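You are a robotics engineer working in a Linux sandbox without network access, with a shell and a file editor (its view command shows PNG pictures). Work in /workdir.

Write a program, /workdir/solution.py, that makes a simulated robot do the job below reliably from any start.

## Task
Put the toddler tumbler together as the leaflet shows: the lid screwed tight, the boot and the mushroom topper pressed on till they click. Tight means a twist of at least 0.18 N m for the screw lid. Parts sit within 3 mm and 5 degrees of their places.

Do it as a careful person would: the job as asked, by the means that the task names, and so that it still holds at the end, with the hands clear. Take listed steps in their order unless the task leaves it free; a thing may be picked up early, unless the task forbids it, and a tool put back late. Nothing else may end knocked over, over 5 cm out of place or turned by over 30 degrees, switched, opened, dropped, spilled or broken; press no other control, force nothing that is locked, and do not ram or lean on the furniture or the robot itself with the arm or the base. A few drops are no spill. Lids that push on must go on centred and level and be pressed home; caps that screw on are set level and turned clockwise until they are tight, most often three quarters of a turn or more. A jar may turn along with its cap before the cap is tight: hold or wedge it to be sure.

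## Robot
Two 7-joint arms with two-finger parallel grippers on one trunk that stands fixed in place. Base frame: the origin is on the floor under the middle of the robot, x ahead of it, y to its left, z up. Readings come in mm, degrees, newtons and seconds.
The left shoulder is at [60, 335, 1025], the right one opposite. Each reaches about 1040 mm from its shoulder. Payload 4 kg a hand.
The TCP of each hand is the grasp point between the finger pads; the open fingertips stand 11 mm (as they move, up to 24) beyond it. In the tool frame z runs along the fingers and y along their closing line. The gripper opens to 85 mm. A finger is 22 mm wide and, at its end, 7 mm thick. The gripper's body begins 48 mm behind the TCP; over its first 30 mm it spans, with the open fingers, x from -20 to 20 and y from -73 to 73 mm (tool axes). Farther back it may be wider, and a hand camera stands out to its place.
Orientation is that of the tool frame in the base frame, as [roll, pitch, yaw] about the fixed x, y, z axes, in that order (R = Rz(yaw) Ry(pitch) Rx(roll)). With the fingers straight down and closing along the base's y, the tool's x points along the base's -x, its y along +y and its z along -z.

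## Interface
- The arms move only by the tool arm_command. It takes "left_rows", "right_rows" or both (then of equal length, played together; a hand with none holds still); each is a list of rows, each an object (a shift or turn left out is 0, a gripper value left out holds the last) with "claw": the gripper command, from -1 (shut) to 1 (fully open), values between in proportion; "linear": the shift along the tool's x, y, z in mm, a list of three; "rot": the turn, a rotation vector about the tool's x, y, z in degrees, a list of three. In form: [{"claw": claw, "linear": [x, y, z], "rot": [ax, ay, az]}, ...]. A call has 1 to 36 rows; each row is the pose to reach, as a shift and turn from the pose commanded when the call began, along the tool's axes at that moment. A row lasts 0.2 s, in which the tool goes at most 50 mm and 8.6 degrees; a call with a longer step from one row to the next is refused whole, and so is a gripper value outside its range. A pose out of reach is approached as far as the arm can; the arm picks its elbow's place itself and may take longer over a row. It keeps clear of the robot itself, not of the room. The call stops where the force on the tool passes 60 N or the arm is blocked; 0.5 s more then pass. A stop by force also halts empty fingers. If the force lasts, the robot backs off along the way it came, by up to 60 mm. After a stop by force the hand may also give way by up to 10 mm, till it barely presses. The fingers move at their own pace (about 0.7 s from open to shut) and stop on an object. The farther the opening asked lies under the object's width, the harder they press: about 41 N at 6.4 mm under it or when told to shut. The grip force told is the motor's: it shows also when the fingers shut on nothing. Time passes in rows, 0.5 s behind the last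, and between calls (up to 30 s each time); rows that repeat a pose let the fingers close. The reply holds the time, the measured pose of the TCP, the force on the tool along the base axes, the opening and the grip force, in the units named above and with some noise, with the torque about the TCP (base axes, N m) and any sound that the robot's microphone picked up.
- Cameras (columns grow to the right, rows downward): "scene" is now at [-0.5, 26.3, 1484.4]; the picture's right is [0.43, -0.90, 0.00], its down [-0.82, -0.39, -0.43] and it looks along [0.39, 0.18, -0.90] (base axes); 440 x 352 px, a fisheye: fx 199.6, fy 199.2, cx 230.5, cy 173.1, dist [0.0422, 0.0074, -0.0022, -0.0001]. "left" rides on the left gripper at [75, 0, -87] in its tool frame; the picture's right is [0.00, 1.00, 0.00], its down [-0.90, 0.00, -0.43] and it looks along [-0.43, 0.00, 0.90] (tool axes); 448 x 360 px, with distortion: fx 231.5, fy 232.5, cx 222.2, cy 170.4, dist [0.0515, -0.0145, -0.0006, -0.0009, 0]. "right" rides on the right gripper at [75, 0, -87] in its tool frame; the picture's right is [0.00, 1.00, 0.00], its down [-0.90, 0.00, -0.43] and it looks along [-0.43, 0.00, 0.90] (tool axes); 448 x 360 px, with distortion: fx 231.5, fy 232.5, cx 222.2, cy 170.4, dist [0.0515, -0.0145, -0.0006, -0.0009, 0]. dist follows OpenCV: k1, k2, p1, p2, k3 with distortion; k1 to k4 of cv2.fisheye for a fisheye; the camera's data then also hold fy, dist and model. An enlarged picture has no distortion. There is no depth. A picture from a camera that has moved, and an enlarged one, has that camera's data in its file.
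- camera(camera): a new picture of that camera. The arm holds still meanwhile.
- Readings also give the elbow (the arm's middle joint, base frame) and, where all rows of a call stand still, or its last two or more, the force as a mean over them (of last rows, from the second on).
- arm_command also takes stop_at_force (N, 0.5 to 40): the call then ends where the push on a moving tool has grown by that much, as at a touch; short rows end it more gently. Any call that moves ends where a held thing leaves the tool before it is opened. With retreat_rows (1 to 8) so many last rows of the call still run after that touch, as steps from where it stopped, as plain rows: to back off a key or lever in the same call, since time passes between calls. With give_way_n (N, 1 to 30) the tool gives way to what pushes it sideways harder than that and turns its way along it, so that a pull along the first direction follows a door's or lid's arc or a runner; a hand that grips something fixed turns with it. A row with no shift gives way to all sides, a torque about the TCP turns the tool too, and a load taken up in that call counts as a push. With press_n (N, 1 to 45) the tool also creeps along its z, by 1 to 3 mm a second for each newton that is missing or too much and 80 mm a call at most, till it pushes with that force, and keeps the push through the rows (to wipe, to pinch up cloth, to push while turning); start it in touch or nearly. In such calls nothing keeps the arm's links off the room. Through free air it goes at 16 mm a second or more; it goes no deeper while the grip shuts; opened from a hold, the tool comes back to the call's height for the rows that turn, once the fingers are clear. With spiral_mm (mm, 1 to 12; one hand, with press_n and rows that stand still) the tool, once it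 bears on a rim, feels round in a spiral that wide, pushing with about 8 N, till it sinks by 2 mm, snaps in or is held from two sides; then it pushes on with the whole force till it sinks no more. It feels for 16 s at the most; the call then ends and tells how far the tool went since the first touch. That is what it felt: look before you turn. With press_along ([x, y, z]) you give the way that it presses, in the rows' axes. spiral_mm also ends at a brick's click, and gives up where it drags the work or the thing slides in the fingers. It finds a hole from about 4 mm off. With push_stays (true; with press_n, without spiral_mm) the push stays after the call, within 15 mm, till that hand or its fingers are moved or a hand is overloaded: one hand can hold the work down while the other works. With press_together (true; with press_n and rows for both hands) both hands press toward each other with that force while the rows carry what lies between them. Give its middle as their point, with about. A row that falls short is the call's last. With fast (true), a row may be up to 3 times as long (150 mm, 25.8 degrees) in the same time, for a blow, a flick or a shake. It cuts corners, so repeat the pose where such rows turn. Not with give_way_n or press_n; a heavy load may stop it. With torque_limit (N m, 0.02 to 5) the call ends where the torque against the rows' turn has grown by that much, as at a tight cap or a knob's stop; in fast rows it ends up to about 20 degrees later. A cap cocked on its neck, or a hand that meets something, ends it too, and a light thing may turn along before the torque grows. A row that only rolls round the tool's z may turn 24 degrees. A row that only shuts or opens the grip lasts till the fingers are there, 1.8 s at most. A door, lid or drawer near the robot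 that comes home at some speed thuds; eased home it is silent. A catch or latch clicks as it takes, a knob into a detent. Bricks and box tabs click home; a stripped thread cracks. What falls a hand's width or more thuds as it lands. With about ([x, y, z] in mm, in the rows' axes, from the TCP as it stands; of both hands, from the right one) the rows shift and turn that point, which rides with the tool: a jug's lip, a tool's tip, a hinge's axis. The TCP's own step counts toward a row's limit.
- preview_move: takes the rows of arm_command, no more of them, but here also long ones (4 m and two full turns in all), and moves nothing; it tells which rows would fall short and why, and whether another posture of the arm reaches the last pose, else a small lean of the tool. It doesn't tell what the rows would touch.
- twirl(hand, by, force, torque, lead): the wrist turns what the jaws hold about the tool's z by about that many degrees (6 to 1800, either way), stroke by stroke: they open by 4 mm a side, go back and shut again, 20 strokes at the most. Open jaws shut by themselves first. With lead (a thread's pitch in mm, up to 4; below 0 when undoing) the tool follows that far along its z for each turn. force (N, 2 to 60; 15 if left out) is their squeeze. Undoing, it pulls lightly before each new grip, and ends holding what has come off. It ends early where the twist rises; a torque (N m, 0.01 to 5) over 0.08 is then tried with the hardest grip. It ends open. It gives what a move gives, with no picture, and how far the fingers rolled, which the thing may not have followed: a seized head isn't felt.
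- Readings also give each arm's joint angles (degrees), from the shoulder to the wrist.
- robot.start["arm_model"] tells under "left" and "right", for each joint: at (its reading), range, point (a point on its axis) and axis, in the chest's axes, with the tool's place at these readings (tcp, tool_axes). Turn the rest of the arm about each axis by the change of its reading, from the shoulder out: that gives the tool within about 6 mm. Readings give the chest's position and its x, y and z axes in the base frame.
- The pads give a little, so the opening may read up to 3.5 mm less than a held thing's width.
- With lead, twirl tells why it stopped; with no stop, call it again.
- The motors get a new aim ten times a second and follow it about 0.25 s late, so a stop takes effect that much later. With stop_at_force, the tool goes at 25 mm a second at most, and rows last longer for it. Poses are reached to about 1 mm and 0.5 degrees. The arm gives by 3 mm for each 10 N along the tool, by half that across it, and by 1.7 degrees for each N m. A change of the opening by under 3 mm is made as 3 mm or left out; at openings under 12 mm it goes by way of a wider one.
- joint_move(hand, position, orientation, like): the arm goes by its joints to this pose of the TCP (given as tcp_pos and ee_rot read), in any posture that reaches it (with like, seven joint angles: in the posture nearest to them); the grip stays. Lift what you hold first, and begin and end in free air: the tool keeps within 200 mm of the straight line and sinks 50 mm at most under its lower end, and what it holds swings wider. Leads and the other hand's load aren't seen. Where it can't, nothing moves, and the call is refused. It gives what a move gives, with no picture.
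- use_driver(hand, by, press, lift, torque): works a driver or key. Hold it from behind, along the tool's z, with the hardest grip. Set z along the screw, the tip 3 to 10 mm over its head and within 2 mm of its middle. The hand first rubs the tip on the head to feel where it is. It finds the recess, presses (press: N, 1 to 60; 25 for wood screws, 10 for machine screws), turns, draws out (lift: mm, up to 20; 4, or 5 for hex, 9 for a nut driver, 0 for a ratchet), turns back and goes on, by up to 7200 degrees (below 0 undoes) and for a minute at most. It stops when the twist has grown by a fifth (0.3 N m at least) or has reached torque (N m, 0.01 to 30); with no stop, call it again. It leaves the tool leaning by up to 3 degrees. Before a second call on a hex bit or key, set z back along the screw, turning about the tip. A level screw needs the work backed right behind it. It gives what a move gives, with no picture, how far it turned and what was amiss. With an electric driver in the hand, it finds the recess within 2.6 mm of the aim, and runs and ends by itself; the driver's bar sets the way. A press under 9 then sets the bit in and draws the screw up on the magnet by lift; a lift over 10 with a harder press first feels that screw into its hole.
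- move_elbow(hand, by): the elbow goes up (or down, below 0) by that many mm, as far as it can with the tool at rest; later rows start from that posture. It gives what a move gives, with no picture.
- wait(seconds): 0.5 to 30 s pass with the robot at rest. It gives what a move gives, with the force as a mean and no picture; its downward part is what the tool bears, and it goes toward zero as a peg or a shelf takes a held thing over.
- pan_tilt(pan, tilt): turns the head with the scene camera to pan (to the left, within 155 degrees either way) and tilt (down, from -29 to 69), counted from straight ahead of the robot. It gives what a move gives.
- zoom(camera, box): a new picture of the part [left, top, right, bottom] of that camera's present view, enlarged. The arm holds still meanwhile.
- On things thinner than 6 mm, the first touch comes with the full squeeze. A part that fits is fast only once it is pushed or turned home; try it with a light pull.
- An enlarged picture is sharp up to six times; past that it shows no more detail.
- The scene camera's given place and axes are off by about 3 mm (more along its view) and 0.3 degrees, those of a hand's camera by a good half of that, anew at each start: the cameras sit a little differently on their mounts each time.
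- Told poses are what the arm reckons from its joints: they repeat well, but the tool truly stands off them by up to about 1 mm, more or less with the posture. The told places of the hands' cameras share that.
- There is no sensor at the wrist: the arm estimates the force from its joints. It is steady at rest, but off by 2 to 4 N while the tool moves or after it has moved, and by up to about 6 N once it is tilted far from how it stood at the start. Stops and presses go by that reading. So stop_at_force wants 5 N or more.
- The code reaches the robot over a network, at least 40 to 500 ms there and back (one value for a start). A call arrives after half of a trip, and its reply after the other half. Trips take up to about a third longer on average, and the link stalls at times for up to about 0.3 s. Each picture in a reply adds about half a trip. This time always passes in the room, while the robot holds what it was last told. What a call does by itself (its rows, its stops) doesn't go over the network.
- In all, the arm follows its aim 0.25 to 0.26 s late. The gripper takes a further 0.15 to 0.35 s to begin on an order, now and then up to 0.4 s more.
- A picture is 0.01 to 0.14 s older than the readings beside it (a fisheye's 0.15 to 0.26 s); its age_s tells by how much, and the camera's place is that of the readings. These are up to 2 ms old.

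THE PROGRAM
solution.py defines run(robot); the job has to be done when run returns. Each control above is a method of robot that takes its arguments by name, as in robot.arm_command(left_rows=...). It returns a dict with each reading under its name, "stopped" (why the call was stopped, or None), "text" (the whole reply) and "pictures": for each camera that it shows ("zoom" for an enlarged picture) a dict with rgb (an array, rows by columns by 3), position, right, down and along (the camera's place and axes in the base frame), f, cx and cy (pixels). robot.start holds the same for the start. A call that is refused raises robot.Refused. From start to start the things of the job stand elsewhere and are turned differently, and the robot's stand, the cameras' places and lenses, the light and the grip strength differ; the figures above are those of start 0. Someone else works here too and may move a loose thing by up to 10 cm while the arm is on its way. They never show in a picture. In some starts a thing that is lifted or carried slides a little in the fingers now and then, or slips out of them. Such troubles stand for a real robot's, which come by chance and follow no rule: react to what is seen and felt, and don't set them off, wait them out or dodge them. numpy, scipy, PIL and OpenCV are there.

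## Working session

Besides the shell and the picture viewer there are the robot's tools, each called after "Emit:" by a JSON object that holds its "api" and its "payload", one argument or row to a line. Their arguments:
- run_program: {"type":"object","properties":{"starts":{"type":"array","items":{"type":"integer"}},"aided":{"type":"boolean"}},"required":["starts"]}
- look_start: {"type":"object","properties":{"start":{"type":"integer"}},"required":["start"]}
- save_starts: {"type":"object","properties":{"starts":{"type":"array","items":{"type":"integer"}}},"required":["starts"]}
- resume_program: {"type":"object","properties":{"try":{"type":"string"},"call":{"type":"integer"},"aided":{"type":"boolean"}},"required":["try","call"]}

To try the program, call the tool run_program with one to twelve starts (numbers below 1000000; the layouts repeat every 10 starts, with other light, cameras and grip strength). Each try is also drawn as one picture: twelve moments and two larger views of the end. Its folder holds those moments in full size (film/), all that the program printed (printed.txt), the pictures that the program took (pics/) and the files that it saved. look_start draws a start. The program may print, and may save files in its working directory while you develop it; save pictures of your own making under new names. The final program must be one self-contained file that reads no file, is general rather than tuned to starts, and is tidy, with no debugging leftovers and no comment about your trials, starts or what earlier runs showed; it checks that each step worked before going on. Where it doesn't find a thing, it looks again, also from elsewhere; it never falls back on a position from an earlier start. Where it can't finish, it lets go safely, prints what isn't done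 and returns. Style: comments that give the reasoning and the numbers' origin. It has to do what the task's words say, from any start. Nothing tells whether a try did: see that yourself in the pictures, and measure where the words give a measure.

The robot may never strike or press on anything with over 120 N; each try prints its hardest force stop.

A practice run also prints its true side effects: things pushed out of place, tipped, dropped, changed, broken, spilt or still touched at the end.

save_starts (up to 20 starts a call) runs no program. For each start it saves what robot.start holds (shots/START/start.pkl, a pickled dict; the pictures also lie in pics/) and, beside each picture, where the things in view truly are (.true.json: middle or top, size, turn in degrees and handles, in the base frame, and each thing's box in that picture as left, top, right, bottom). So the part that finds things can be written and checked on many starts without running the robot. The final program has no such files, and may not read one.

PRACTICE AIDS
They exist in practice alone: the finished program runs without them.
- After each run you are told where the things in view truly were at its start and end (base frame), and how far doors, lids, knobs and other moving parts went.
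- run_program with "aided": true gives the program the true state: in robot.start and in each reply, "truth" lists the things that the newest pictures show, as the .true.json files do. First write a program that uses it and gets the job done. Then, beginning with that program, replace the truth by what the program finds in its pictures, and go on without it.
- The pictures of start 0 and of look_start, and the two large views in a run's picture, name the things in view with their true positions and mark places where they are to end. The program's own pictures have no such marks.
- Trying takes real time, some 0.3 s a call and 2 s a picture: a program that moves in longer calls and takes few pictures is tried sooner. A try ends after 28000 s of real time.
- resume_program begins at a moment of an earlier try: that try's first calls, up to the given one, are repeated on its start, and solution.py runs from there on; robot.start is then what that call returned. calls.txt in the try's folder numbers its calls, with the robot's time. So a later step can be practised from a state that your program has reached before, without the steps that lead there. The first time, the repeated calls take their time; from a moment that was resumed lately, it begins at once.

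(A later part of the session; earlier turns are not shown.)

```bash
cd /workdir && cat src/c_vision.py
```

```text
# ------------------------------------------------------------------------------------ vision
# A colour is taken as (log R/G, log B/G) less that of the table top, which cancels shade and
# the camera's cast. Each class lies along its own direction in that plane; measured on the
# things: direction and spread in degrees, least and greatest distance from the table's colour.
COLOURS = {"teal": (175, 28, 0.22, 9), "purple": (67, 18, 0.35, 9), "pink": (31, 14, 0.28, 9),
           "red": (4, 13, 0.45, 9), "brown": (-36, 26, 0.15, 0.6), "yellow": (-83, 14, 0.35, 9),
           "white": (108, 45, 0.04, 0.25)}
TABLE_COLOUR = (0.07, -0.17)  # a camera's cast shifts it by 0.1 at the most


def ramp(value, width):
    """A soft step from 0 to 1 at zero."""
    return np.clip(0.5 + value / width, 0, 1)


def sample(image, uv):
    """Values of an image at pixel positions, an array of rows by columns by 2."""
    return cv2.remap(image, uv.astype(np.float32), None, cv2.INTER_LINEAR)


class Sight:
    """A camera without distortion, and where the hands were when it looked.

    frames: the tool poses by hand; the base frame is added under None
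    balls: centres and radii of what the arms take up
    """

    def __init__(self, camera, f, centre, size, frames, balls):
        self.camera, self.f, self.centre, self.size = camera, f, np.array(centre), np.array(size)
        self.frames, self.balls = {None: np.eye(4), **frames}, balls

    def project(self, points):
        p = apply(inv(self.camera), points)
        return self.f * p[..., :2] / np.maximum(p[..., 2:], 1) + self.centre

    def rays(self, uv):
        xy = (np.asarray(uv) - self.centre) / self.f
        return unit(np.concatenate([xy, np.ones_like(xy[..., :1])], -1) @ self.camera[:3, :3].T)

    def ground(self, uv, height=TABLE):
        """Where the rays through pixels come down to a height."""
        rays, eye = self.rays(uv), self.camera[:3, 3]
        return eye + rays * (height - eye[2]) / np.minimum(rays[..., 2:], -0.01)

    def pixels(self):
        return np.dstack(np.meshgrid(*map(np.arange, self.size)))

    def scale(self, point):
        """Pixels per mm at a point."""
        return self.f / max(apply(inv(self.camera), point)[2], 30)


class View(Sight):
    """An enlarged picture; doubt is how far its camera may stand from the told place."""

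    def __init__(self, rgb, camera, f, centre, frames, balls, doubt):
        super().__init__(camera, f, centre, rgb.shape[1::-1], frames, balls)
        self.rgb, self.doubt = rgb, doubt
        soft = cv2.GaussianBlur(rgb.astype(np.float32), (0, 0), 1.0) + 4
        chroma = np.log(soft[..., ::2] / soft[..., 1:2]) - TABLE_COLOUR
        bare = (norm(chroma, axis=2) < 0.25) & (soft[..., 1] > 60)
        if bare.mean() > 0.05:
            chroma -= np.median(chroma[bare], 0)
        hue, depth = np.degrees(np.arctan2(chroma[..., 1], chroma[..., 0])), norm(chroma, axis=2)
        self.like = {name: (ramp(spread - np.abs((hue - way + 180) % 360 - 180), 8)
                            * ramp(depth - least, least / 2) * (depth < most)).astype(np.float32)
                     for name, (way, spread, least, most) in COLOURS.items()}
        self.like["white"] *= soft[..., 1] > 70
        self.bare = (depth < 0.12) & (self.like["white"] < 0.5) & (soft[..., 1] > 40)
        # Contrast per pixel, as a share of the brightness there.
        level = 8 * (soft.mean(2, keepdims=True) + 30)
        gx, gy = (cv2.Sobel(soft, -1, *way) / level for way in ((1, 0), (0, 1)))
        self.slopes = np.dstack([(gx * gx).sum(2), (gx * gy).sum(2), (gy * gy).sum(2)])

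    def edge(self, colour, uv, normal):
        """Contrast across a line at these pixels, and how well that suits a piece's outline."""
        nx, ny = normal[..., 0], normal[..., 1]
        xx, xy, yy = np.moveaxis(sample(self.slopes, uv), -1, 0)
        contrast = np.sqrt(np.maximum(nx * nx * xx + 2 * nx * ny * xy + ny * ny * yy, 0))
        # Grain gives about 0.005. Slopes that run another way belong to some other edge.
        score = contrast / (contrast + 0.03) * (contrast ** 2 / (xx + yy + 1e-9)) ** 2
        if colour in COLOURS:
            inside, outside = (sample(self.like[colour], uv + s * 2.5 * normal) for s in (-1, 1))
            score *= np.maximum(inside - outside, 0)
        return contrast, score

    def paint(self, shape, T, canvas, scale=1.0, origin=0.0, value=None):
        """Draw a thing's silhouette: by default 1 where it has its colour, else 2."""
        for colour, points in shape.pieces[::-1]:
            uv = (self.project(apply(T, points)) + 0.5) * scale - 0.5 - origin
            cv2.fillConvexPoly(canvas, cv2.convexHull((uv * 8).astype(np.int32)),
                               value or (1 if colour == shape.pieces[0][0] else 2), shift=3)
        return canvas


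class Body:
    """A thing as a fit sees it.

    carrier: the hand in whose tool frame the pose is given, or None for the base frame
    doubt: how far off that pose may be, along and about the carrier's axes; None: it stays
    After a fit, seen tells for each view how many mm of outline should show, and what share does.
    """

    def __init__(self, shape, T, doubt=None, carrier=None):
        self.shape, self.pose, self.doubt, self.carrier = shape, T, doubt, carrier
        self.seen, self.pivot, self.modes = [], None, None

    def place(self, view):
        return view.frames[self.carrier] @ self.pose

    def shows(self, least=0.5):
        length, share = np.array(self.seen).T
        return length.sum() > self.shape.radius and length @ share > least * length.sum()

    def errors(self, view, point):
        """After a fit: how each independent error, at its likely size, would move a point."""
        frame = view.frames[self.carrier]
        lever = apply(inv(frame), point) - self.pivot
        return frame[:3, :3] @ (self.modes[:3] + np.radians(np.cross(self.modes[3:].T, lever)).T)


def entry(faces, eye, rays):
    """How far rays go before they enter a convex piece; infinite where they miss it."""
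    speed, gap = rays @ faces[:, :3].T, faces[:, :3] @ eye + faces[:, 3]
    t = -gap / np.where(np.abs(speed) < 1e-9, 1e-9, speed)
    near, far = np.where(speed < 0, t, 0).max(1), np.where(speed < 0, np.inf, t).min(1)
    return np.where(near < far, near, np.inf)


def outline(view, body, others, spacing=5.0):
    """Points (part frame) of the edges that a view should show, their normals and colours."""
    shape, T, eye = body.shape, body.place(view), view.camera[:3, 3]
    loops = []
    for colour, points in shape.pieces:
        uv = view.project(apply(T, points)).astype(np.float32)
        loops.append((colour, points[cv2.convexHull(uv, returnPoints=False)[:, 0]], 0.7))
    # Rims lie a little inside their piece, so that may come up to 4 mm before them.
    loops += [("rim", circle(r, z), 4.0) for r, z in shape.rims
              if unit(apply(inv(T), eye) - z * Z)[2] > 0.15]
    found = []
    for index, (colour, loop, slack) in enumerate(loops):
        loop = np.vstack([loop, loop[:1]])
        uv = view.project(apply(T, loop))
        along = np.append(0, np.cumsum(norm(np.diff(uv, axis=0), axis=1)))
        at = np.arange(spacing / 2, min(along[-1], 5000), spacing)
        points = np.column_stack([np.interp(at, along, c) for c in loop.T])
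        normal = unit(np.diff(uv, axis=0)[np.searchsorted(along, at) - 1] @ [[0, -1], [1, 0]])
        found.append((points, normal, np.full(len(at), colour, "U8"),
                      np.full(len(at), index), np.full(len(at), slack)))
    points, normal, colours, piece, slack = (np.concatenate(a) for a in zip(*found))
    uv = view.project(apply(T, points))
    keep = ((uv > 5) & (uv < view.size - 5)).all(1) & (apply(inv(view.camera) @ T, points)[:, 2] > 20)

    # What counts is the ray just outside the edge: it has to get past everything nearer, and
    # must not end on more of the same colour.
    rays, depth = view.rays(uv + 2 * normal), norm(apply(T, points) - eye, axis=1)
    for other in [body] + [b for b in others if b is not body]:
        P = other.place(view)
        if not (norm(np.cross(apply(P, other.shape.middle) - eye, rays), axis=1)
                < other.shape.radius).any():
            continue
        for index, faces in enumerate(other.shape.faces):
            t = entry(faces, apply(inv(P), eye), rays @ P[:3, :3])
            same = (colours == other.shape.pieces[index][0]) & (colours != "grey")
            keep &= np.where(same, np.isinf(t), t > depth - slack) | (other is body) & (piece == index)
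    centres, radii = view.balls
    ahead = rays @ (centres - eye).T
    beside = np.sqrt(np.maximum(((centres - eye) ** 2).sum(1) - ahead ** 2, 0))
    keep &= ~((beside < radii + 1.5) & (ahead > radii) & (ahead < depth[:, None] + 3)).any(1)
    return points[keep], normal[keep], colours[keep]


def find_edges(view, uv, normal, colours, roam, reach):
    """How far along its normal each outline point finds its edge, and how good that edge is.

    The outline first slides as a whole, by up to roam pixels, to where it suits best; each point
    then looks reach pixels to either side.
    """
    def scores(at):
        contrast, score = np.zeros((2,) + at.shape[:2])
        for colour in set(colours):
            i = colours == colour
            contrast[i], score[i] = view.edge(colour, at[i], normal[i, None])
        return contrast, score

    slide = np.zeros(2)
    if roam:
        steps = np.arange(-int(roam / 1.5), int(roam / 1.5) + 1) * 1.5
        slides = np.array(list(product(steps, steps)))
        total = scores(uv[:, None] + slides)[1].sum(0)
        slide = slides[(total * (1 - 0.15 * (norm(slides, axis=1) / roam) ** 2)).argmax()]
    t = np.arange(-reach - 0.5, reach + 1, 0.5)
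    contrast, score = scores((uv + slide)[:, None] + t[:, None] * normal[:, None])
    before, here, after = contrast[:, :-2], contrast[:, 1:-1], contrast[:, 2:]
    score = score[:, 1:-1] * (here >= np.maximum(before, after))
    best = np.arange(len(uv)), (score * np.exp(-(t[1:-1] / reach) ** 2)).argmax(1)
    peak = (after - before)[best] / np.maximum((2 * here - before - after)[best], 1e-9) / 4
    return t[1:-1][best[1]] + np.clip(peak, -0.5, 0.5) + normal @ slide, score[best]


def fit(views, bodies):
    """Move the doubtful bodies till their outlines lie on the edges in all views.

    Unknowns besides the poses: a shift of each camera, so that things in one picture are placed
    well against each other, and how much too fat each outline is drawn, so that a small error of
    size isn't taken for one of distance.
    """
    free = [b for b in bodies if b.doubt is not None]
    pairs = list(product(range(len(views)), range(len(free))))
    sigma = np.concatenate([b.doubt for b in free] + [[v.doubt] * 3 for v in views]
                           + [[0.25] * len(pairs)]) + 1e-3
    x, cameras, starts = np.zeros(len(sigma)), [v.camera for v in views], [b.pose for b in free]
    # A loose thing turns about its middle, a held one about the grip.
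    pivots = [np.zeros(3) if b.carrier else apply(b.pose, b.shape.middle) for b in free]
    information = prior = np.diag(sigma ** -2.0)
    for round_, reach in enumerate((7, 7, 5, 3, 3, 2)):
        rows = []
        for body in free:
            body.seen = []
        for k, (v, b) in enumerate(pairs):
            view, body = views[v], free[b]
            points, normal, colours = outline(view, body, bodies)
            if len(points) < 4:
                body.seen.append((0, 0))
                continue
            scale = view.scale(apply(body.place(view), points.mean(0)))
            roam = min(2.5 * scale * (max(body.doubt[:3]) + view.doubt), 60) if round_ == 0 else 0
            points = apply(body.pose, points)
            M = inv(view.camera) @ view.frames[body.carrier]
            p = apply(M, points)
            miss, score = find_edges(view, view.f * p[:, :2] / p[:, 2:] + view.centre,
                                     normal, colours, roam, reach + 0.5)
            # Change of the miss with a point's motion, in the camera's axes and the carrier's.
            push = np.column_stack([normal, -(normal * p[:, :2]).sum(1) / p[:, 2]]) * view.f / p[:, 2:]
            along = push @ M[:3, :3]
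            J = np.zeros((len(p), len(x)))
            J[:, 6 * b:6 * b + 6] = np.hstack(
                [along, np.radians(np.cross(points - pivots[b] - x[6 * b:6 * b + 3], along))])
            J[:, 6 * len(free) + 3 * v:][:, :3] = -push
            miss += J @ x
            J[:, k - len(pairs)] = scale
            rows.append((J, miss, np.minimum(score / 0.4, 1) ** 2))
            hit = (score > 0.15) & (np.abs(miss - J @ x) < 1.2 + 0.25 * scale)
            body.seen.append((len(p) * 5 / scale, hit.mean()))
        if not rows:
            break
        J, miss, trust = (np.concatenate(a) for a in zip(*rows))
        weight = trust
        for tolerance in (reach, reach / 2, reach / 3, reach / 3):
            # An edge is good to a pixel, and its neighbours' errors are much the same.
            A = J.T * weight / 2.0 ** 2
            information = A @ J + prior
            x = np.linalg.solve(information, A @ miss)
            weight = trust / (1 + ((miss - J @ x) / tolerance) ** 2) ** 2
        for b, body in enumerate(free):
            step, spin = x[6 * b:6 * b + 3], x[6 * b + 3:6 * b + 6]
            body.pose = shift(*pivots[b] + step) @ turn(spin, 1) @ shift(*-pivots[b]) @ starts[b]
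        for v, view in enumerate(views):
            view.camera = cameras[v] @ shift(*x[6 * len(free) + 3 * v:][:3])
    for view, camera in zip(views, cameras):
        view.camera = camera
    modes = inv(np.linalg.cholesky(information)).T
    for b, body in enumerate(free):
        body.pivot, body.modes = pivots[b], modes[6 * b:6 * b + 6]


def spot(view, shape, searched):
    """Search the marked pixels for a thing on the table: (score, pose) for each way to lie.

    Its silhouette gains a point for each pixel of its own colour and loses one on bare table.
    Anything else might be in front of it, and counts for nothing.
    """
    own = ((view.like[shape.colour] > 0.5) & searched).astype(np.uint8)
    own = cv2.morphologyEx(own, cv2.MORPH_OPEN, np.ones((3, 3)))  # fringes have mixed colours
    _, _, stats, middles = cv2.connectedComponentsWithStats(own)
    best = [(0.0, None)] * len(shape.rests)
    for blob in 1 + np.argsort(-stats[1:, 4])[:3]:
        # Work at a size where the thing is 70 pixels across, with room for it all round the blob.
        size = shape.radius * view.scale(view.ground(middles[blob]))
        k = min(35 / size, 1.0)
        half = int(2.2 * size * k) + 4
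        origin = np.round(middles[blob] * k) - half
        own_map, bare_map = (cv2.warpAffine(
            cv2.resize(m.astype(np.float32), None, fx=k, fy=k, interpolation=cv2.INTER_AREA),
            np.column_stack([np.eye(2), -origin]), (2 * half, 2 * half))
            for m in (own, view.bare & searched))

        def match(T):
            drawn = view.paint(shape, T, np.zeros(own_map.shape, np.uint8), k, origin)
            x, y, w, h = cv2.boundingRect(drawn)
            if w * h == 0:
                return 0.0, T
            drawn = drawn[y:y + h, x:x + w]
            _, score, _, corner = cv2.minMaxLoc(sum(
                cv2.matchTemplate(m, part.astype(np.float32), cv2.TM_CCORR)
                for m, part in ((own_map, drawn == 1), (-bare_map, drawn > 0))))
            here = apply(T, shape.middle)
            there = view.ground(view.project(here) + np.subtract(corner, (x, y)) / k, here[2])
            return score / k ** 2 * (score > 0.08 * drawn.astype(bool).sum()), shift(*there - here) @ T

        for i, (rest, turns) in enumerate(shape.rests):
            at = view.ground(middles[blob], apply(rest, shape.middle)[2])
            for _ in range(2):  # the silhouette changes with the place
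                score, T = max((match(shift(*at[:2]) @ turn(Z, yaw) @ rest) for yaw in turns),
                               key=lambda m: m[0])
                at = apply(T, shape.middle)
            if score > best[i][0]:
                best[i] = score, T
    return best


def table_edges(view):
    """Front, right and left edge of the table, from the largest patch of its colour."""
    _, labels, stats, _ = cv2.connectedComponentsWithStats(
        cv2.erode(view.bare.astype(np.uint8), np.ones((5, 5))))
    x, y, _ = view.ground(view.pixels()[labels == 1 + stats[1:, 4].argmax()]).T
    # Its front face has the same colour, and from above seems to add 15 mm.
    near = x < 850
    return np.percentile(x, 0.3) + 12, np.percentile(y[near], 0.1), np.percentile(y[near], 99.9)


def search(view, names, known, edges):
    """The poses of those of the named things that lie on the table in a view."""
    x, y, _ = np.moveaxis(view.ground(view.pixels()), 2, 0)
    taken = ((x < edges[0]) | (x > 1170) | (y < edges[1]) | (y > edges[2])).astype(np.uint8)
    for centre, radius in zip(*view.balls):
        if apply(inv(view.camera), centre)[2] > 1.2 * radius + 10:
            cv2.circle(taken, view.project(centre).astype(int).tolist(),
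                       int((1.15 * radius + 2) * view.scale(centre)), 1, -1)
    bodies, found = [Body(SHAPES[name], T) for name, T in known.items()], {}
    for name in names:
        # The leaflet's drawings, and the bright ends of tumbler and straw, would pass for parts.
        covered = taken.copy()
        for body in bodies:
            view.paint(body.shape, body.pose, covered, value=1)
        searched = cv2.dilate(covered, np.ones((5, 5))) == 0
        shape, choices = SHAPES[name], []
        for i, (score, T) in enumerate(spot(view, shape, searched)):
            if score:
                body = Body(shape, T, (4, 4, 0, 0, 0, 6 * (len(shape.rests[i][1]) > 1)))
                fit([view], [body] + bodies)
                if body.shows():
                    # The coarser the picture, the more speaks for the usual way to lie.
                    odds = 1 if i else 1.1 + 0.4 / view.scale(T[:3, 3])
                    choices.append((score * body.seen[0][1] ** 2 * odds, body.pose))
        if choices:
            found[name] = max(choices, key=lambda c: c[0])[1]
            bodies.append(Body(shape, found[name]))
    return found


def mosaic(pictures):
    """Join enlargements of one camera's view: the picture, its focal length and its centre."""
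    f = np.mean([p["f"] for p in pictures])
    spans = np.array([(np.array([(0, 0), p["rgb"].shape[1::-1]]) - (p["cx"], p["cy"])) * f / p["f"]
                      for p in pictures])
    low, high = spans[:, 0].min(0), spans[:, 1].max(0)
    rgb = np.zeros((*np.round(high - low).astype(int)[::-1], 3), np.uint8)
    for p, (corner, _) in zip(pictures, spans):
        cv2.warpAffine(p["rgb"], np.column_stack([np.eye(2) * f / p["f"], corner - low]),
                       rgb.shape[1::-1], rgb, borderMode=cv2.BORDER_TRANSPARENT)
    return rgb, f, -low


def camera_pose(picture):
    axes = np.column_stack([picture[k] for k in ("right", "down", "along")])
    return pose(Rotation.from_matrix(axes).as_matrix(), picture["position"])
```

```bash
cd /workdir && cat src/d_plan.py src/e_rig.py
```

```text
# ---------------------------------------------------------------------------------- planning

class Kinematics:
    """One arm's chain, from the robot's own model of it. Works on many postures at once."""

    def __init__(self, model, chest):
        self.at, self.range = np.array(model["at"]), np.array(model["range"])
        self.points = apply(chest, model["point"])
        self.axes = unit(np.array(model["axis"]) @ chest[:3, :3].T)
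        tool = Rotation.from_matrix(np.array(model["tool_axes"]).T).as_matrix()
        self.tool = chest @ pose(tool, model["tcp"])
        # With all joints at zero the arm points straight up, and its axes alternate z and y.
        points, axes, tool = (a[0] for a in self.forward(np.zeros(7)))
        self.sign, self.zero_tool = np.sign(axes.sum(1)), tool[:3, :3]
        self.shoulder = np.array([*points[0, :2], points[1, 2]])
        self.upper, self.fore, self.hand = np.diff([*points[1::2, 2], tool[2, 3]])

    def forward(self, q):
        """The joints' points and axes, and the tool's pose."""
        a = np.radians(np.atleast_2d(q) - self.at)[..., None, None]
        T = np.tile(np.eye(4), (len(a), 1, 1))
        points, axes = np.empty((2, len(a), 7, 3))
        for j, (point, axis) in enumerate(zip(self.points, self.axes)):
            R, K = T[:, :3, :3], np.cross(np.eye(3), axis)
            points[:, j], axes[:, j] = R @ point + T[:, :3, 3], R @ axis
            R[:] = R @ (np.eye(3) + np.sin(a[:, j]) * K + (1 - np.cos(a[:, j])) * (K @ K))
            T[:, :3, 3] = points[:, j] - R @ point
        return points, axes, T @ self.tool

    def follow(self, q, T, rounds=2):
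        """Go to tool pose T by the least joint motion, as arm_command does; also the miss."""
        for _ in range(rounds):
            points, axes, now = self.forward(q)
            # Turns count as arcs of 300 mm, about the hand's length.
            J = np.concatenate([np.cross(axes, now[:, None, :3, 3] - points), 300 * axes], 2)
            twist = np.cross(now[:, :3, :3], T[..., :3, :3], axis=-2).sum(-1) / 2
            miss = np.hstack([T[..., :3, 3] - now[:, :3, 3], 300 * twist])
            gain = J.transpose(0, 2, 1) @ J + 10.0 ** 2 * np.eye(6)  # damped near full stretch
            q = q + np.degrees(J @ np.linalg.solve(gain, miss[..., None]))[..., 0]
        return q, norm(miss, axis=1)

    def inverse(self, T):
        """Postures for a tool pose, with the elbow up to 75 degrees to either side of the top."""
        wrist = T[:3, 3] - T[:3, 2] * self.hand - self.shoulder
        cos = (wrist @ wrist - self.upper ** 2 - self.fore ** 2) / (2 * self.upper * self.fore)
        if abs(cos) >= 1:
            return np.zeros((0, 7))
        bend, along = np.arccos(cos), unit(wrist)
        top = unit(Z - along * along[2])
        side = np.radians(np.arange(-75, 76, 15))[:, None]
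        out = np.cos(side) * top + np.sin(side) * np.cross(along, top)
        a = np.arctan2(self.fore * np.sin(bend), self.upper + self.fore * cos)
        x, z = np.sin(a) * along - np.cos(a) * out, np.cos(a) * along + np.sin(a) * out
        upper = np.stack([x, np.cross(z, x), z], 2)
        fore = upper @ turn(Y, np.degrees(bend))[:3, :3]
        hand = fore.transpose(0, 2, 1) @ T[:3, :3] @ self.zero_tool.T

        def zyz(M, s):
            return np.stack([np.arctan2(s * M[:, 1, 2], s * M[:, 0, 2]),
                             s * np.arccos(np.clip(M[:, 2, 2], -1, 1)),
                             np.arctan2(s * M[:, 2, 1], -s * M[:, 2, 0])], 1)

        q = np.vstack([np.hstack([zyz(upper, s), np.full_like(side, bend), zyz(hand, w)])
                       for s in (1, -1) for w in (1, -1)])
        q = np.degrees(q) * self.sign
        return q[self.margin(q) > 0]  # good to a few degrees: the links' offsets are left out

    def margin(self, q):
        return np.minimum(q - self.range[:, 0], self.range[:, 1] - q).min(-1)

    @staticmethod
    def link_balls(points):
        """Centres of balls of LINK radius from the middle of the upper arm to the wrist."""
        shoulder, elbow, wrist = (points[:, j, None] for j in (1, 3, 5))
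        t = np.linspace(0, 1, 6)[:, None]
        return np.hstack([elbow + (shoulder - elbow) * t[1:] * 0.7, elbow + (wrist - elbow) * t])


LINK = 56.0  # the links are 92 mm thick and slightly cranked
# Keep-outs: both tables, what stands on the neighbouring one, the walls behind and on the right,
# and the robot's own shoulder plate and mast.
ROOM = {"table": [block((430, -760, 0), (1300, 2000, TABLE))],
        "rest": [block((520, 640, 0), (1300, 2000, 830)),
                 block((1180, -2000, 0), (2000, 2000, 2500)),
                 block((-2000, -2000, 0), (2000, -850, 2500)),
                 block((-120, -430, 820), (140, 430, 900)), cylinder(90, 0, 1600)]}

# Ways through a run of tool poses: the postures at its start and its end, and their costs.
Ways = namedtuple("Ways", "first last cost")
Load = namedtuple("Load", "name pose")  # the pose is in the tool frame


class World:
    """Where everything is, and the questions of reach and room that follow from that."""

    def __init__(self, start):
        chest = pose(np.array(start["chest axes"]).T, start["chest position"])
        self.arms = {h: Kinematics(start["arm_model"][h], chest) for h in HANDS}
        self.things = {}  # name: pose, for all that is not in a hand
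        self.loads = {}  # hand: Load
        self.joints, self.opening = {}, {}
        self.booked = {h: [] for h in HANDS}  # postures that an arm is about to pass through
        self.edges = (490.0, -600.0, 560.0)  # the table's front, right and left, till measured
        self.random = np.random.default_rng(0)

    def body(self, hand):
        """Balls in the tool frame for a hand and what it holds."""
        balls, load = hand_balls(self.opening[hand]), self.loads.get(hand)
        if load:
            skin = apply(load.pose, SHAPES[load.name].skin)
            balls = np.vstack([balls, np.column_stack([skin, np.zeros(len(skin))])])
        return balls

    def arm_balls(self, hand, later=()):
        """Centres and radii of balls that fill an arm as it stands, and in later postures."""
        points, _, tools = self.arms[hand].forward([self.joints[hand], *later])
        links, balls = Kinematics.link_balls(points).reshape(-1, 3), self.body(hand)
        return (np.vstack([links] + [apply(T, balls[:, :3]) for T in tools]),
                np.concatenate([np.full(len(links), LINK)] + [balls[:, 3]] * len(tools)))

    def book(self, hand, run):
        """Keep the other arm out of the way of a run that this one is about to make."""
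        q, self.booked[hand] = self.joints[hand], []
        for T in along_run(run, 40, 30)[1:]:
            q = self.arms[hand].follow(q, T)[0]
            self.booked[hand].append(q[0])

    def room_at(self, points, radii=0.0, skip=(), beside=None):
        """Room left round balls, up to 60 mm; beside names an arm that counts as an obstacle."""
        radii = np.broadcast_to(radii, points.shape[:-1])
        fixed = [solid for name in ROOM if name not in skip for solid in ROOM[name]]
        room = np.minimum(distance(fixed, points) - radii, 60.0)
        for name, T in self.things.items():
            shape = SHAPES[name]
            near = norm(points - apply(T, shape.middle), axis=-1) - radii < shape.radius + 100
            if name not in skip and near.any():
                gap = distance(shape.solids, apply(inv(T), points[near])) - radii[near]
                room[near] = np.minimum(room[near], gap)
        if beside:
            centres, sizes = self.arm_balls(beside, self.booked[beside])
            near = ((points > centres.min(0) - 180) & (points < centres.max(0) + 180)).all(-1)
            gap = (cdist(points[near], centres) - sizes).min(1) - radii[near]
            room[near] = np.minimum(room[near], gap - 10)  # the other arm's model is coarse too
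        return room

    def hand_room(self, poses, balls, skip=(), beside=None):
        """The least room round a hand's balls at each of some tool poses."""
        poses = np.array(poses)
        points = balls[:, :3] @ poses[:, :3, :3].transpose(0, 2, 1) + poses[:, None, :3, 3]
        return self.room_at(points, balls[:, 3], skip, beside).min(1)

    def run_room(self, run, balls, skip=(), beside=None):
        """The least room round a hand's balls on the straight ways through some tool poses."""
        return self.hand_room(along_run(run, 12, 8), balls, skip, beside).min()

    def ways(self, hand, run, beside=None, start=None):
        """The postures from which the arm gets through a run of tool poses in straight lines."""
        arm = self.arms[hand]
        q = arm.inverse(run[0]) if start is None else np.atleast_2d(start)
        first, margin = None, np.full(len(q), 180.0)
        for T in along_run(run, 70, 20):
            if not len(q):
                return None
            q, miss = arm.follow(q, T, 3)
            first = q if first is None else first
            margin = np.minimum(margin, arm.margin(q))
            keep = (miss < 3) & (margin > 7)  # the robot's own posture may differ by a few degrees
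            q, first, margin = q[keep], first[keep], margin[keep]
        points = np.stack([arm.forward(ends)[0] for ends in (first, q)], 1)
        links = Kinematics.link_balls(points.reshape(-1, 7, 3))
        room = self.room_at(links, LINK, (), beside).min(1).reshape(-1, 2).min(1)
        # Liked: joints far from their ends, links far from things, the elbow high.
        cost = ((np.maximum(28 - margin, 0) / 14) ** 2 + np.maximum(50 - room, 0) / 30
                + np.maximum(1350 - points[:, 0, 3, 2], 0) / 250)
        keep = room > 15
        return Ways(first[keep], q[keep], cost[keep]) if keep.any() else None

    def cheapest(self, options):
        """The least cost, posture included, of some (cost, hand, run); infinite if none works."""
        least = np.inf
        for cost, hand, run in sorted(options, key=lambda option: option[0]):
            ways = cost < least and self.ways(hand, run)
            least = min(least, cost + ways.cost.min()) if ways else least
        return least

    def posture_room(self, hand, q):
        """Room round the whole arm and its load; the load also has to stay over the table."""
        points, _, tools = self.arms[hand].forward(q)
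        room = np.minimum(
            self.room_at(Kinematics.link_balls(points), LINK, (), OTHER[hand]).min(1),
            self.hand_room(tools, self.body(hand), (), OTHER[hand]))
        if hand in self.loads:
            name, held = self.loads[hand]
            x, y, _ = (tools @ held @ np.append(SHAPES[name].middle, 1))[:, :3].T
            front, right, left = self.edges
            room = np.minimum.reduce([room, x - front, y - right, left - y])
        return room

    def route(self, hand, goal):
        """Postures that lead to a goal by straight joint moves: a lazily checked road map."""
        arm, start = self.arms[hand], self.joints[hand]
        ends = np.array([start, goal])
        end_room = np.minimum(self.posture_room(hand, ends), 25) - 3

        def free(a, b):
            # 25 mm of room on the way, or little less than the start and the goal have.
            q = np.linspace(a, b, int(np.abs(b - a).max() / 2) + 3)
            away = np.abs(q[:, None] - ends).max(2)
            return (self.posture_room(hand, q) > np.minimum((end_room + away / 4).min(1), 25)).all()

        if free(start, goal):
            return [goal]
        for spread in (0, 15, 30, 45, 60, 60):
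            # Postures along the direct way, more of them at its ends: scattered, then with the
            # tool raised, and half of them drawn in toward the robot.
            line = start + np.clip(self.random.uniform(-0.4, 1.4, (120, 1)), 0, 1) * (goal - start)
            line[40:] += self.random.normal(0, spread, (80, 7)) * self.random.random((80, 1))
            tools = arm.forward(line)[2]
            tools[:, 2, 3] = np.maximum(tools[:, 2, 3], TABLE + 50) + self.random.uniform(10, 200, 120)
            tools[::2, :2, 3] += self.random.uniform((-160, -60), (20, 60), (60, 2))
            for _ in range(8):  # in small steps, as the arm may be nearly stretched
                line += np.clip(arm.follow(line, tools, 1)[0] - line, -8, 8)
            line = line[arm.margin(line) > 5]
            nodes = np.vstack([ends, line[self.posture_room(hand, line) > 28]])
            at = arm.forward(nodes)[2][:, :3, 3]
            # Each leg costs a stop. A load is kept low, so that it can't fall far.
            toll = 20 + (np.maximum(at[:, 2] - at[:2, 2].max(), 0) / 2 if hand in self.loads else 0)
            length = cdist(nodes, nodes) + cdist(at, at) / 8 + toll
            checked = set()
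            for _ in range(120):
                total, before = dijkstra(length, indices=0, return_predecessors=True)
                if np.isinf(total[1]):
                    break
                path = [1]
                while path[0]:
                    path.insert(0, before[path[0]])
                for leg in zip(path, path[1:]):
                    if leg not in checked and not free(*nodes[list(leg)]):
                        length[leg] = length[leg[::-1]] = np.inf
                        length[:, max(leg)] += 25  # its other legs are likely blocked as well
                        break
                    checked.add(leg)
                else:
                    return list(nodes[path[1:]])
        raise Setback(f"no free way for the {hand} arm")



# --------------------------------------------------------------------------------- the robot

SHUT_EMPTY = 3.5  # the thinnest part is 8 mm, and the pads give by up to 3.5


class Rig(World):
    """The robot's controls and cameras, with the world kept up to date."""

    def __init__(self, robot):
        super().__init__(robot.start)
        self.robot, self.tool, self.twist, self.clicked = robot, {}, {}, False
        self.read(robot.start)
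        self.lens = dict(robot.start["pictures"])
        self.mount = {h: inv(self.tool[h]) @ camera_pose(self.lens[h]) for h in HANDS}
        self.offset = {camera: np.zeros(3) for camera in self.lens}  # true place less told place

    def read(self, reply):
        for h in HANDS if "left_ee_rot" in reply else ():
            rot = Rotation.from_euler("xyz", reply[h + "_ee_rot"], degrees=True).as_matrix()
            self.tool[h] = pose(rot, reply[h + "_tcp_pos"])
            self.joints[h] = np.array(reply[h + "_joint angles"])
            self.opening[h] = reply[h + "_opening"]
            self.twist[h] = reply[h + "_ft_torque"][2]

    def call(self, control, **arguments):
        try:
            reply = getattr(self.robot, control)(**arguments)
        except self.robot.Refused as refusal:
            raise Setback(f"{control} was refused: {refusal}") from None
        self.read(reply)
        self.clicked |= any(line.startswith("heard") and ("snap" in line or "click" in line)
                            for line in reply.get("text", "").split("\n"))
        for hand in list(self.loads):
            if self.opening[hand] < SHUT_EMPTY:
                raise Setback(f"the {self.loads.pop(hand).name} slipped out of the fingers")
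        return reply

    def rows(self, hand, rows, **options):
        """Play rows; tells why they stopped early, if they did."""
        return self.call("arm_command", **{hand + "_rows": rows}, **options)["stopped"]

    def move(self, hand, T, step=35.0, turn_step=8.0, **options):
        """Go straight to a pose, step mm in each row of 0.2 s."""
        step = max(step, norm(T[:3, 3] - self.tool[hand][:3, 3]) / 35)  # 36 rows at the most
        return self.rows(hand, [{"linear": D[:3, 3].tolist(), "rot": rotvec(D).tolist()}
                                for D in between(self.tool[hand], T, step, turn_step)], **options)

    def settle(self, hand, T):
        """A pose is reached to about 1 mm but read to 0.1, so move again by what is missing."""
        for _ in range(4):
            miss = inv(self.tool[hand]) @ T
            if norm(miss[:3, 3]) < 0.3 and norm(rotvec(miss)) < 0.25:
                break
            if self.move(hand, T, 5, 3, stop_at_force=10):
                raise Setback(f"the {hand} hand touched something")

    def grip(self, hand, opening):
        self.rows(hand, [{"claw": min(opening / 42.5 - 1, 1.0)}])

    def travel(self, hand, T, q):
        """Go by a free route to tool pose T in posture q."""
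        self.booked[hand] = []
        for goal in self.route(hand, q):
            # joint_move keeps near the straight line, so long swings are cut into short legs.
            start = self.joints[hand]
            for leg in np.linspace(start, goal, int(np.abs(goal - start).max() / 70) + 2)[1:]:
                P = T if np.allclose(leg, q) else self.arms[hand].forward(leg)[2][0]
                angles = Rotation.from_matrix(P[:3, :3]).as_euler("xyz", degrees=True)
                if self.call("joint_move", hand=hand, position=P[:3, 3].tolist(),
                             orientation=angles.tolist(), like=leg.tolist())["stopped"]:
                    raise Setback(f"the {hand} arm was stopped on its way")

    def go(self, options, purpose):
        """Of (cost, hand, run of tool poses), take the cheapest and travel to the run's start."""
        least, best = np.inf, None
        for cost, hand, run in sorted(options, key=lambda option: option[0]):
            ways = cost < least and self.ways(hand, run, OTHER[hand])
            if ways:
                total = cost + ways.cost + norm(ways.first - self.joints[hand], axis=1) / 150
                if total.min() < least:
                    least, best = total.min(), (hand, run, ways.first[total.argmin()])
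        if best is None:
            raise Setback(f"no way to {purpose}")
        hand, run, q = best
        self.travel(hand, run[0], q)
        self.book(hand, run)
        return hand, run

    @contextmanager
    def visit(self, hand, opening):
        """Whatever happens in the block, the hand opens after it and backs out to where it was."""
        self.grip(hand, opening)
        outside = self.tool[hand]
        try:
            yield
        finally:
            if hand not in self.loads:
                if self.opening[hand] < opening - 3:
                    self.grip(hand, opening)
                self.move(hand, outside, 20)

    def park(self, hand):
        """To the side, where the arm is clear of the table and of the head camera's view."""
        home = np.array([330, 480 if hand == "left" else -480, 1080])
        if norm(self.tool[hand][:3, 3] - home) > 20:
            self.go([(0, hand, [shift(*home) @ turn(Z, yaw) @ DOWN]) for yaw in (-45, 0, 45)],
                    f"park the {hand} arm")

    def balls(self):
        centres, radii = (np.concatenate(a) for a in zip(*map(self.arm_balls, HANDS)))
        return centres[radii > 0], radii[radii > 0]

    def enlarge(self, camera, points):
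        lens = self.lens[camera]
        eye = self.tool[camera] @ self.mount[camera] if camera in HANDS else camera_pose(lens)
        p = apply(inv(eye), points)
        a = np.minimum(np.arctan2(norm(p[:, :2], axis=1), p[:, 2]), 1.2)
        r = np.tan(a) if camera in HANDS else a  # the head's lens is a fisheye
        uv = unit(p[:, :2]) * (lens["f"] * r * (1 + 0.045 * r * r))[:, None] + (lens["cx"], lens["cy"])
        size = np.array(lens["rgb"].shape[1::-1])
        low = np.clip(uv.min(0), 0, size - 60)
        box = np.append(low, np.clip(uv.max(0), low + 60, size)).astype(int).tolist()
        return self.call("zoom", camera=camera, box=box)["pictures"]["zoom"]

    def view(self, camera, *regions, doubt=0.0):
        """One picture that shows all the points of some regions."""
        pictures = [self.enlarge(camera, points) for points in regions]
        rgb, f, centre = mosaic(pictures)
        eye = camera_pose(pictures[0]) @ shift(*self.offset[camera])
        return View(rgb, eye, f, centre, self.tool, self.balls(), doubt)

    def calibrate(self, hand):
        """A hand's camera sits up to 3 mm off its told place; its own fingers show by how much."""
        self.grip(hand, 85)
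        fingers = Body(pads(self.opening[hand]), np.eye(4), (2, 2, 2, 0, 0, 0), hand)
        view = self.view(hand, apply(self.tool[hand], 1.15 * fingers.shape.points))
        view.balls = np.zeros((0, 3)), np.zeros(0)
        fit([view], [fingers])
        if fingers.shows():
            self.offset[hand] -= fingers.pose[:3, 3] @ self.mount[hand][:3, :3]

    def viewpoints(self, hand, target, distances, elevations):
        """Free places to look at a point from: pairs of the line of sight and the tool's pose."""
        eyes = [shift(*target) @ turn(Z, azimuth) @ turn(Y, 90 + elevation) @ turn(Z, 90) @ shift(z=-d)
                for azimuth, elevation, d in product(range(-140, 141, 20), elevations, distances)]
        # The hand rides above its camera, tipped 8 degrees to keep the fingers out of the view.
        tools = [eye @ turn(X, -8) @ inv(self.mount[hand]) for eye in eyes]
        room = self.hand_room(tools, self.body(hand), (), OTHER[hand])
        return [(eye, tool) for eye, tool, r in zip(eyes, tools, room) if r > 25]
```

```bash
cd /workdir && cat src/f_handle.py
```

```text
# ---------------------------------------------------------------------- finding and fetching

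Grip = namedtuple("Grip", "cost width past frame")
Plan = namedtuple("Plan", "hand width run opening posture")
BACK = 75.0  # the hand starts this far back along its fingers, where its camera sees the part
SPARE = 18.0  # and opens this much wider than the part; half as much where it is crowded


def pinch(cost, width, past, frame):
    """A grip from a frame's +z side, along its y; the fingertips reach past its origin."""
    return Grip(cost, width, past, frame @ DOWN @ shift(z=past - fingertip(width)))


def round_grips(width, past, *choices):
    """Grips across a round part: height, the hand's tilt from the part's axis, and cost.

    With a negative tilt the hand's camera rides underneath, and sees more of the seat. The large
    tilts are for a part that has fallen over.
    """
    return [pinch(cost, width, past, shift(z=height) @ turn(Y, tilt)) for height, tilt, cost in choices]


def small_grips(width, past, height):
    return round_grips(width, past, *[(height, tilt, (abs(tilt + 15) / 45) ** 1.5)
                                      for tilt in range(-120, 121, 20)])


def ring_grips():
    """Across a handle: at its root, where the pads just fit, or else where it hangs down."""
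    grips = []
    for side, flip in product((0, 180), (0, 180)):
        for tilt in (-120, -90, -70, -55, -40, -25, -10, 10, 25, 40, 55, 70, 90, 120):
            # Flipped, the camera looks away from the ring.
            frame = turn(Z, side) @ shift(x=43.5) @ turn(X, tilt) @ turn(Z, flip)
            grips.append(pinch((abs(abs(tilt) - 30) / 35) ** 2 + flip / 150, 8.2, 10, frame))
        for tilt in (-90, -70, -50, 50, 70, 90):
            frame = turn(Z, side) @ shift(64, 0, -22) @ turn(Y, -10) @ turn(Z, 90 + flip)
            grips.append(pinch(2.0, 8.2, 10, frame @ turn(Y, tilt)))
    return grips


GRIPS = {
    "boot": small_grips(65, 8, 18),
    # The palm has to clear the mouth, so the steeper grips sit higher.
    "tumbler": round_grips(58, 14, (80, 65, 0), (80, -65, 0.2), (75, 80, 0.5), (100, 50, 0.5),
                           (100, -50, 0.5), (100, 30, 1), (100, -30, 1), (100, 0, 1), (75, 95, 2),
                           (70, 115, 3), (70, -115, 3)),
    "ring": ring_grips(),
    "lid": small_grips(57, 7, 12),
    "straw": round_grips(8, 10, *[(170, tilt, (abs(tilt + 25) / 60) ** 2)
                                  for tilt in (-90, -75, -60, -45, -30, -15, 0, 20, 45, 75, 90)]),
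    "topper": small_grips(29, 8, 14),
}
FIXTURES = ("leaflet", "stand", "holder")


def surround(points, margin):
    return corners(points.min(0) - margin, points.max(0) + margin)


def crowding(room):
    return (max(22 - room, 0) / 12) ** 2


class Handler(Rig):
    """Finds things on the table, picks them up and puts them down."""

    def __init__(self, robot):
        super().__init__(robot)
        self.seated = []  # the parts that make up the cup so far
        self.perched = set()  # parts that rest askew on the cup

    def bodies(self, but=()):
        """All the things as they are taken to be, for a fit to tell what hides what."""
        return ([Body(SHAPES[name], T) for name, T in self.things.items() if name not in but]
                + [Body(SHAPES[load.name], load.pose, None, hand)
                   for hand, load in self.loads.items() if load.name not in but])

    def shift_cup(self, by):
        for name in self.seated + list(self.perched):
            self.things[name] = shift(*by[:2]) @ self.things[name]

    def take_stock(self, view, names):
        """Update the named things from a view. One that doesn't show keeps its last place."""
        known = {load.name: self.tool[hand] @ load.pose for hand, load in self.loads.items()}
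        if "tumbler" in self.seated:
            cup = search(view, ["cup"], known, self.edges).get("cup") if "boot" in names else None
            if cup is not None and norm((cup - self.things["boot"])[:2, 3]) > 10:
                self.shift_cup((cup - self.things["boot"])[:3, 3])
            known.update({name: self.things[name] for name in self.seated + list(self.perched)})
        known.update({name: T for name, T in self.things.items() if name not in names})
        # Plain things come first, as they cover up what might pass for the faint, white lid.
        for name in FIXTURES + ("tumbler", "boot", "ring", "topper", "straw", "lid"):
            if name in names and name not in known:
                if name == "straw" and "holder" in self.things:
                    straw = Body(SHAPES[name], self.things["holder"] @ shift(z=STRAW_IN_HOLDER),
                                 (1, 1, 0, 1, 1, 0))
                    fit([view], [straw])
                    if straw.shows(0.4):
                        known[name] = self.things[name] = straw.pose
                        continue
                for T in search(view, [name], known, self.edges).values():
                    known[name] = self.things[name] = T

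    def survey(self, wanted):
        """Look over the table from the head, and with a hand for what is hidden from there."""
        view = self.view("scene", *[corners((470, y - 230, TABLE), (1050, y + 230, TABLE))
                                    for y in (410, 0, -410)])
        self.edges = table_edges(view)
        self.take_stock(view, FIXTURES + PARTS)
        for x, y in product((600, 800), (0, 260, -260, 460, -460)):
            missing = [name for name in wanted if name not in self.things and not self.holding(name)]
            if not missing:
                break
            options = [(0, hand, [tool]) for hand in HANDS if hand not in self.loads
                       for _, tool in self.viewpoints(hand, (x, y, TABLE), (340,), (55, 70))]
            try:
                hand, _ = self.go(options, "look over the table")
            except Setback:
                continue
            self.take_stock(self.view(hand, shift(x, y, TABLE)[:3, 3] + circle(170, 0)), missing)
            self.park(hand)

    def holding(self, name):
        return next((hand for hand, load in self.loads.items() if load.name == name), None)

    def on_table(self, name):
        return apply(self.things[name], SHAPES[name].points)[:, 2].min() < TABLE + 3

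    def look_closely(self, hand, name):
        """Measure a loose part with a hand's camera; tells whether it lay about as thought."""
        old, shape = self.things[name], SHAPES[name]
        view = self.view(hand, surround(apply(old, shape.points), 25))
        if self.on_table(name):
            others = {other: T for other, T in self.things.items() if other != name}
            new = search(view, [name], others, self.edges).get(name)
        else:
            body = Body(shape, old, (4, 4, 0.5, 0.7, 0.7, 0))
            fit([view], [body] + self.bodies([name]))
            new = body.pose if body.shows() else None
        if new is None:
            del self.things[name]
            self.perched.discard(name)
            raise Setback(f"the {name} is no longer where it was")
        by = (apply(new, shape.middle) - apply(old, shape.middle)) * (1, 1, 0)
        same = norm(by) < 15 and norm(rotvec(inv(old) @ new)) < 12
        if same and name not in self.perched:
            # That much is the head camera's error, and the neighbours share it.
            self.offset["scene"] += by @ camera_pose(self.lens["scene"])[:3, :3]
            for other in self.things:
                if other not in self.seated or len(self.seated) == 1:
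                    self.things[other] = shift(*by) @ self.things[other]
        self.things[name] = new
        return same

    def picks(self, name, grip, lift):
        """The free ways to take a part with a grip: cost, [start, grip, lifted] and opening."""
        T, shape = self.things[name], SHAPES[name]
        if name == "ring":
            spins = [0]
        elif abs(T[2, 2]) > 0.95:
            spins = range(0, 360, 20)
        else:  # about the axis of a lying part: the closing line level, or slanted for more reach
            spins = [heading(T[2]) + side + slant for side in (0, 180) for slant in (0, -12, 12, -24, 24)]
        for spin in spins:
            tool = T @ turn(Z, spin) @ grip.frame
            for spare in (SPARE, SPARE / 2) if tool[2, 2] < -0.2 else ():
                # Open or shut, the fingertips stay 1.5 mm over the table.
                balls = np.vstack([hand_balls(grip.width + spare), hand_balls(grip.width)[:24]])
                lowest = (apply(tool, balls[:, :3])[:, 2] - balls[:, 3]).min()
                short = max(TABLE + 1.5 - lowest, 0) / -tool[2, 2]
                at = tool @ shift(z=-short)
                run = [at @ shift(z=-BACK), at, shift(z=lift) @ at]
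                clear = distance(shape.solids, apply(inv(T) @ at, balls[:-24, :3])) - balls[:-24, 3]
                if short > grip.past - 1.5 or clear.min() < 1:
                    continue
                room = self.run_room(run, balls[:-24], (name, "table"))
                if room > 2.5:
                    yield (crowding(room) + short / 5 + (angle(at[:3, 2], -Z) / 60) ** 4
                           + abs(at[2, 1]) * (name != "ring") + (spare < SPARE)), run, grip.width + spare
                    break

    def placings(self, name, held, width, goals, rise):
        """The free ways to set a load down: cost, hand and [above, down, backed off]."""
        wide, options = hand_balls(width + SPARE), []
        for cost, goal in goals:
            tool = goal @ inv(held)
            run = [shift(z=rise) @ tool, tool, tool @ shift(z=-BACK)]
            if self.hand_room(run[1:], wide, self.things).min() > 1:
                room = self.run_room(run, wide, (name, "table"))
                # A hand that leans over to the other's side leaves that no place to look from.
                options += [(cost + crowding(room) + 4 * max(side * tool[1, 2] + 0.15, 0), hand, run)
                            for hand, side in zip(HANDS, (1, -1)) if room > 2]
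        return options

    def plan(self, name, goals, rise):
        """The hand, run, opening and posture that best suit both the picking and a goal."""
        skin = apply(self.things[name], SHAPES[name].skin)
        lift = next((z for z in (45, 75, 110) if self.room_at(skin + z * Z, skip=[name]).min() > 22), 200)
        least, best = np.inf, None

        def postures(hand, options):
            return [(cost + extra, first, last, rest) for cost, *rest in options if cost < least
                    for ways in [self.ways(hand, rest[0])] if ways for first, last, extra in zip(*ways)]

        for grip in sorted(GRIPS[name], key=lambda grip: grip.cost):
            picks = list(self.picks(name, grip, lift)) if grip.cost < least else []
            held = inv(turn(Z, 0 if name == "ring" else 90) @ grip.frame)
            placings = self.placings(name, held, grip.width, goals, rise) if picks else []
            for hand in HANDS:
                starts = placings and hand not in self.loads and postures(hand, picks)
                ends = starts and postures(hand, [(c, run) for c, h, run in placings if h == hand])
                if ends:
                    (costs, firsts, lasts, rest), (more, arrivals, _, _) = zip(*starts), zip(*ends)
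                    # The less the joints turn with the load, the shorter and lower its way.
                    total = (np.add.outer(costs, more) + cdist(lasts, arrivals) / 150).min(1)
                    total += grip.cost + norm(firsts - self.joints[hand], axis=1) / 500
                    i = total.argmin()
                    if total[i] < least:
                        least, best = total[i], Plan(hand, grip.width, *rest[i], firsts[i])
        return best

    def fetch(self, name, goals, rise):
        """Pick a part up in a way that lets it go to one of the goals; False if there is none."""
        for _ in range(3):
            plan = self.plan(name, goals, rise)
            if plan is None:
                return False
            self.park(OTHER[plan.hand])
            self.grip(plan.hand, plan.opening)
            self.travel(plan.hand, plan.run[0], plan.posture)
            grip = inv(self.things[name]) @ plan.run[1]
            if self.look_closely(plan.hand, name):
                self.take(name, plan, self.things[name] @ grip)
                return True
        raise Setback(f"the {name} keeps moving")

    def take(self, name, plan, tool):
        hand, width, lift = plan.hand, plan.width, (plan.run[2] - plan.run[1])[2, 3]
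        with self.visit(hand, plan.opening):
            self.move(hand, tool @ shift(z=-40), 20)
            self.move(hand, tool, 4, stop_at_force=9)
            if norm((self.tool[hand] - tool)[:3, 3]) > 4:
                raise Setback(f"the fingers met something on their way to the {name}")
            self.grip(hand, 0)
            # The pads give by up to 3.5 mm, and a rod that lies askew reads wider.
            if not max(0.55 * width, SHUT_EMPTY) < self.opening[hand] < width + 5:
                raise Setback(f"the fingers didn't close on the {name}")
            held = inv(self.tool[hand]) @ self.things.pop(name)
            if name != "ring":
                # The fingers centre a round part; its x is taken along their closing line.
                held = shift(y=-held[1, 3]) @ held @ turn(Z, heading(held[1]))
            self.loads[hand] = Load(name, held)
            self.perched.discard(name)
            self.move(hand, shift(z=lift) @ self.tool[hand], 12)

    def carry(self, hand, goals, rise):
        """Bring a load over the best of its goals; gives the run down and back off."""
        name, held = self.loads[hand]
        options = self.placings(name, held, self.opening[hand], goals, rise)
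        return self.go([o for o in options if o[1] == hand], f"bring the {name} to its place")[1]

    def lower(self, hand, tool):
        """Go down to a tool pose and 3 mm on, or till something bears; tells the height left."""
        end = shift(z=-3) @ tool
        while (self.tool[hand] - end)[2, 3] > 1.5:
            # In short stretches, each from the measured pose, so that no drift adds up. The
            # force is off by up to 4 N in motion, and the stop comes 0.25 s late.
            left = max((self.tool[hand] - end)[2, 3] - 45, 0)
            if self.move(hand, shift(z=left) @ end, 2, stop_at_force=7) or not left:
                break
        return (self.tool[hand] - tool)[2, 3]

    def release(self, hand):
        name, held = self.loads.pop(hand)
        self.things[name] = self.tool[hand] @ held
        self.grip(hand, self.opening[hand] + SPARE)
        self.move(hand, self.tool[hand] @ shift(z=-BACK), 15)
        self.booked[hand] = []

    def site_cost(self, name, places):
        """How badly places on the table suit a part: for reach, and for room all round."""
        near, far = np.sort([norm(places[:, :2] - arm.shoulder[:2], axis=1)
                             for arm in self.arms.values()], axis=0)
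        # An upright hand over the topper reaches 670 mm from its shoulder. Both work at the boot.
        size = SHAPES[name].radius
        faults = [(near - 630) / 25, (far - 700) / 40 * (name == "boot"),
                  (self.edges[0] + 55 + size - places[:, 0]) / 25]
        for other, T in self.things.items():
            if other != name:
                tall = other in ("straw", "stand", "leaflet", "boot")
                gap = distance(SHAPES[other].solids, apply(inv(T), places + 20 * Z)) - size
                faults.append((95 - gap) / 30 if tall else (35 - gap) / 12)
        return (np.maximum(faults, 0) ** 2).sum(0)

    def clear_spots(self, name):
        """Goals for putting a part down on the table, best upright."""
        places = np.array(list(product(range(520, 721, 15), range(-450, 451, 15), [TABLE])))
        costs = self.site_cost(name, places) + norm(places[:, :2] - (590, 0), axis=1) / 300
        spot_ = shift(*places[costs.argmin(), :2])
        rests = [T for T, _ in SHAPES[name].rests]
        rests = [(0, T) for T in rests if T[2, 2] > 0.99] + [
            (3, rests[0] @ turn(Z, spin)) for spin in (0, 180) if rests[0][2, 2] < 0.99]
        return [(cost, spot_ @ turn(Z, yaw) @ T) for cost, T in rests for yaw in range(0, 360, 20)]

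    def put_down(self, hand):
        self.lower(hand, self.carry(hand, self.clear_spots(self.loads[hand].name), 40)[1])
        self.release(hand)

    def relocate(self, name):
        if not self.holding(name) and not self.fetch(name, self.clear_spots(name), 40):
            raise Setback(f"neither hand can get at the {name}")
        self.put_down(self.holding(name))
```

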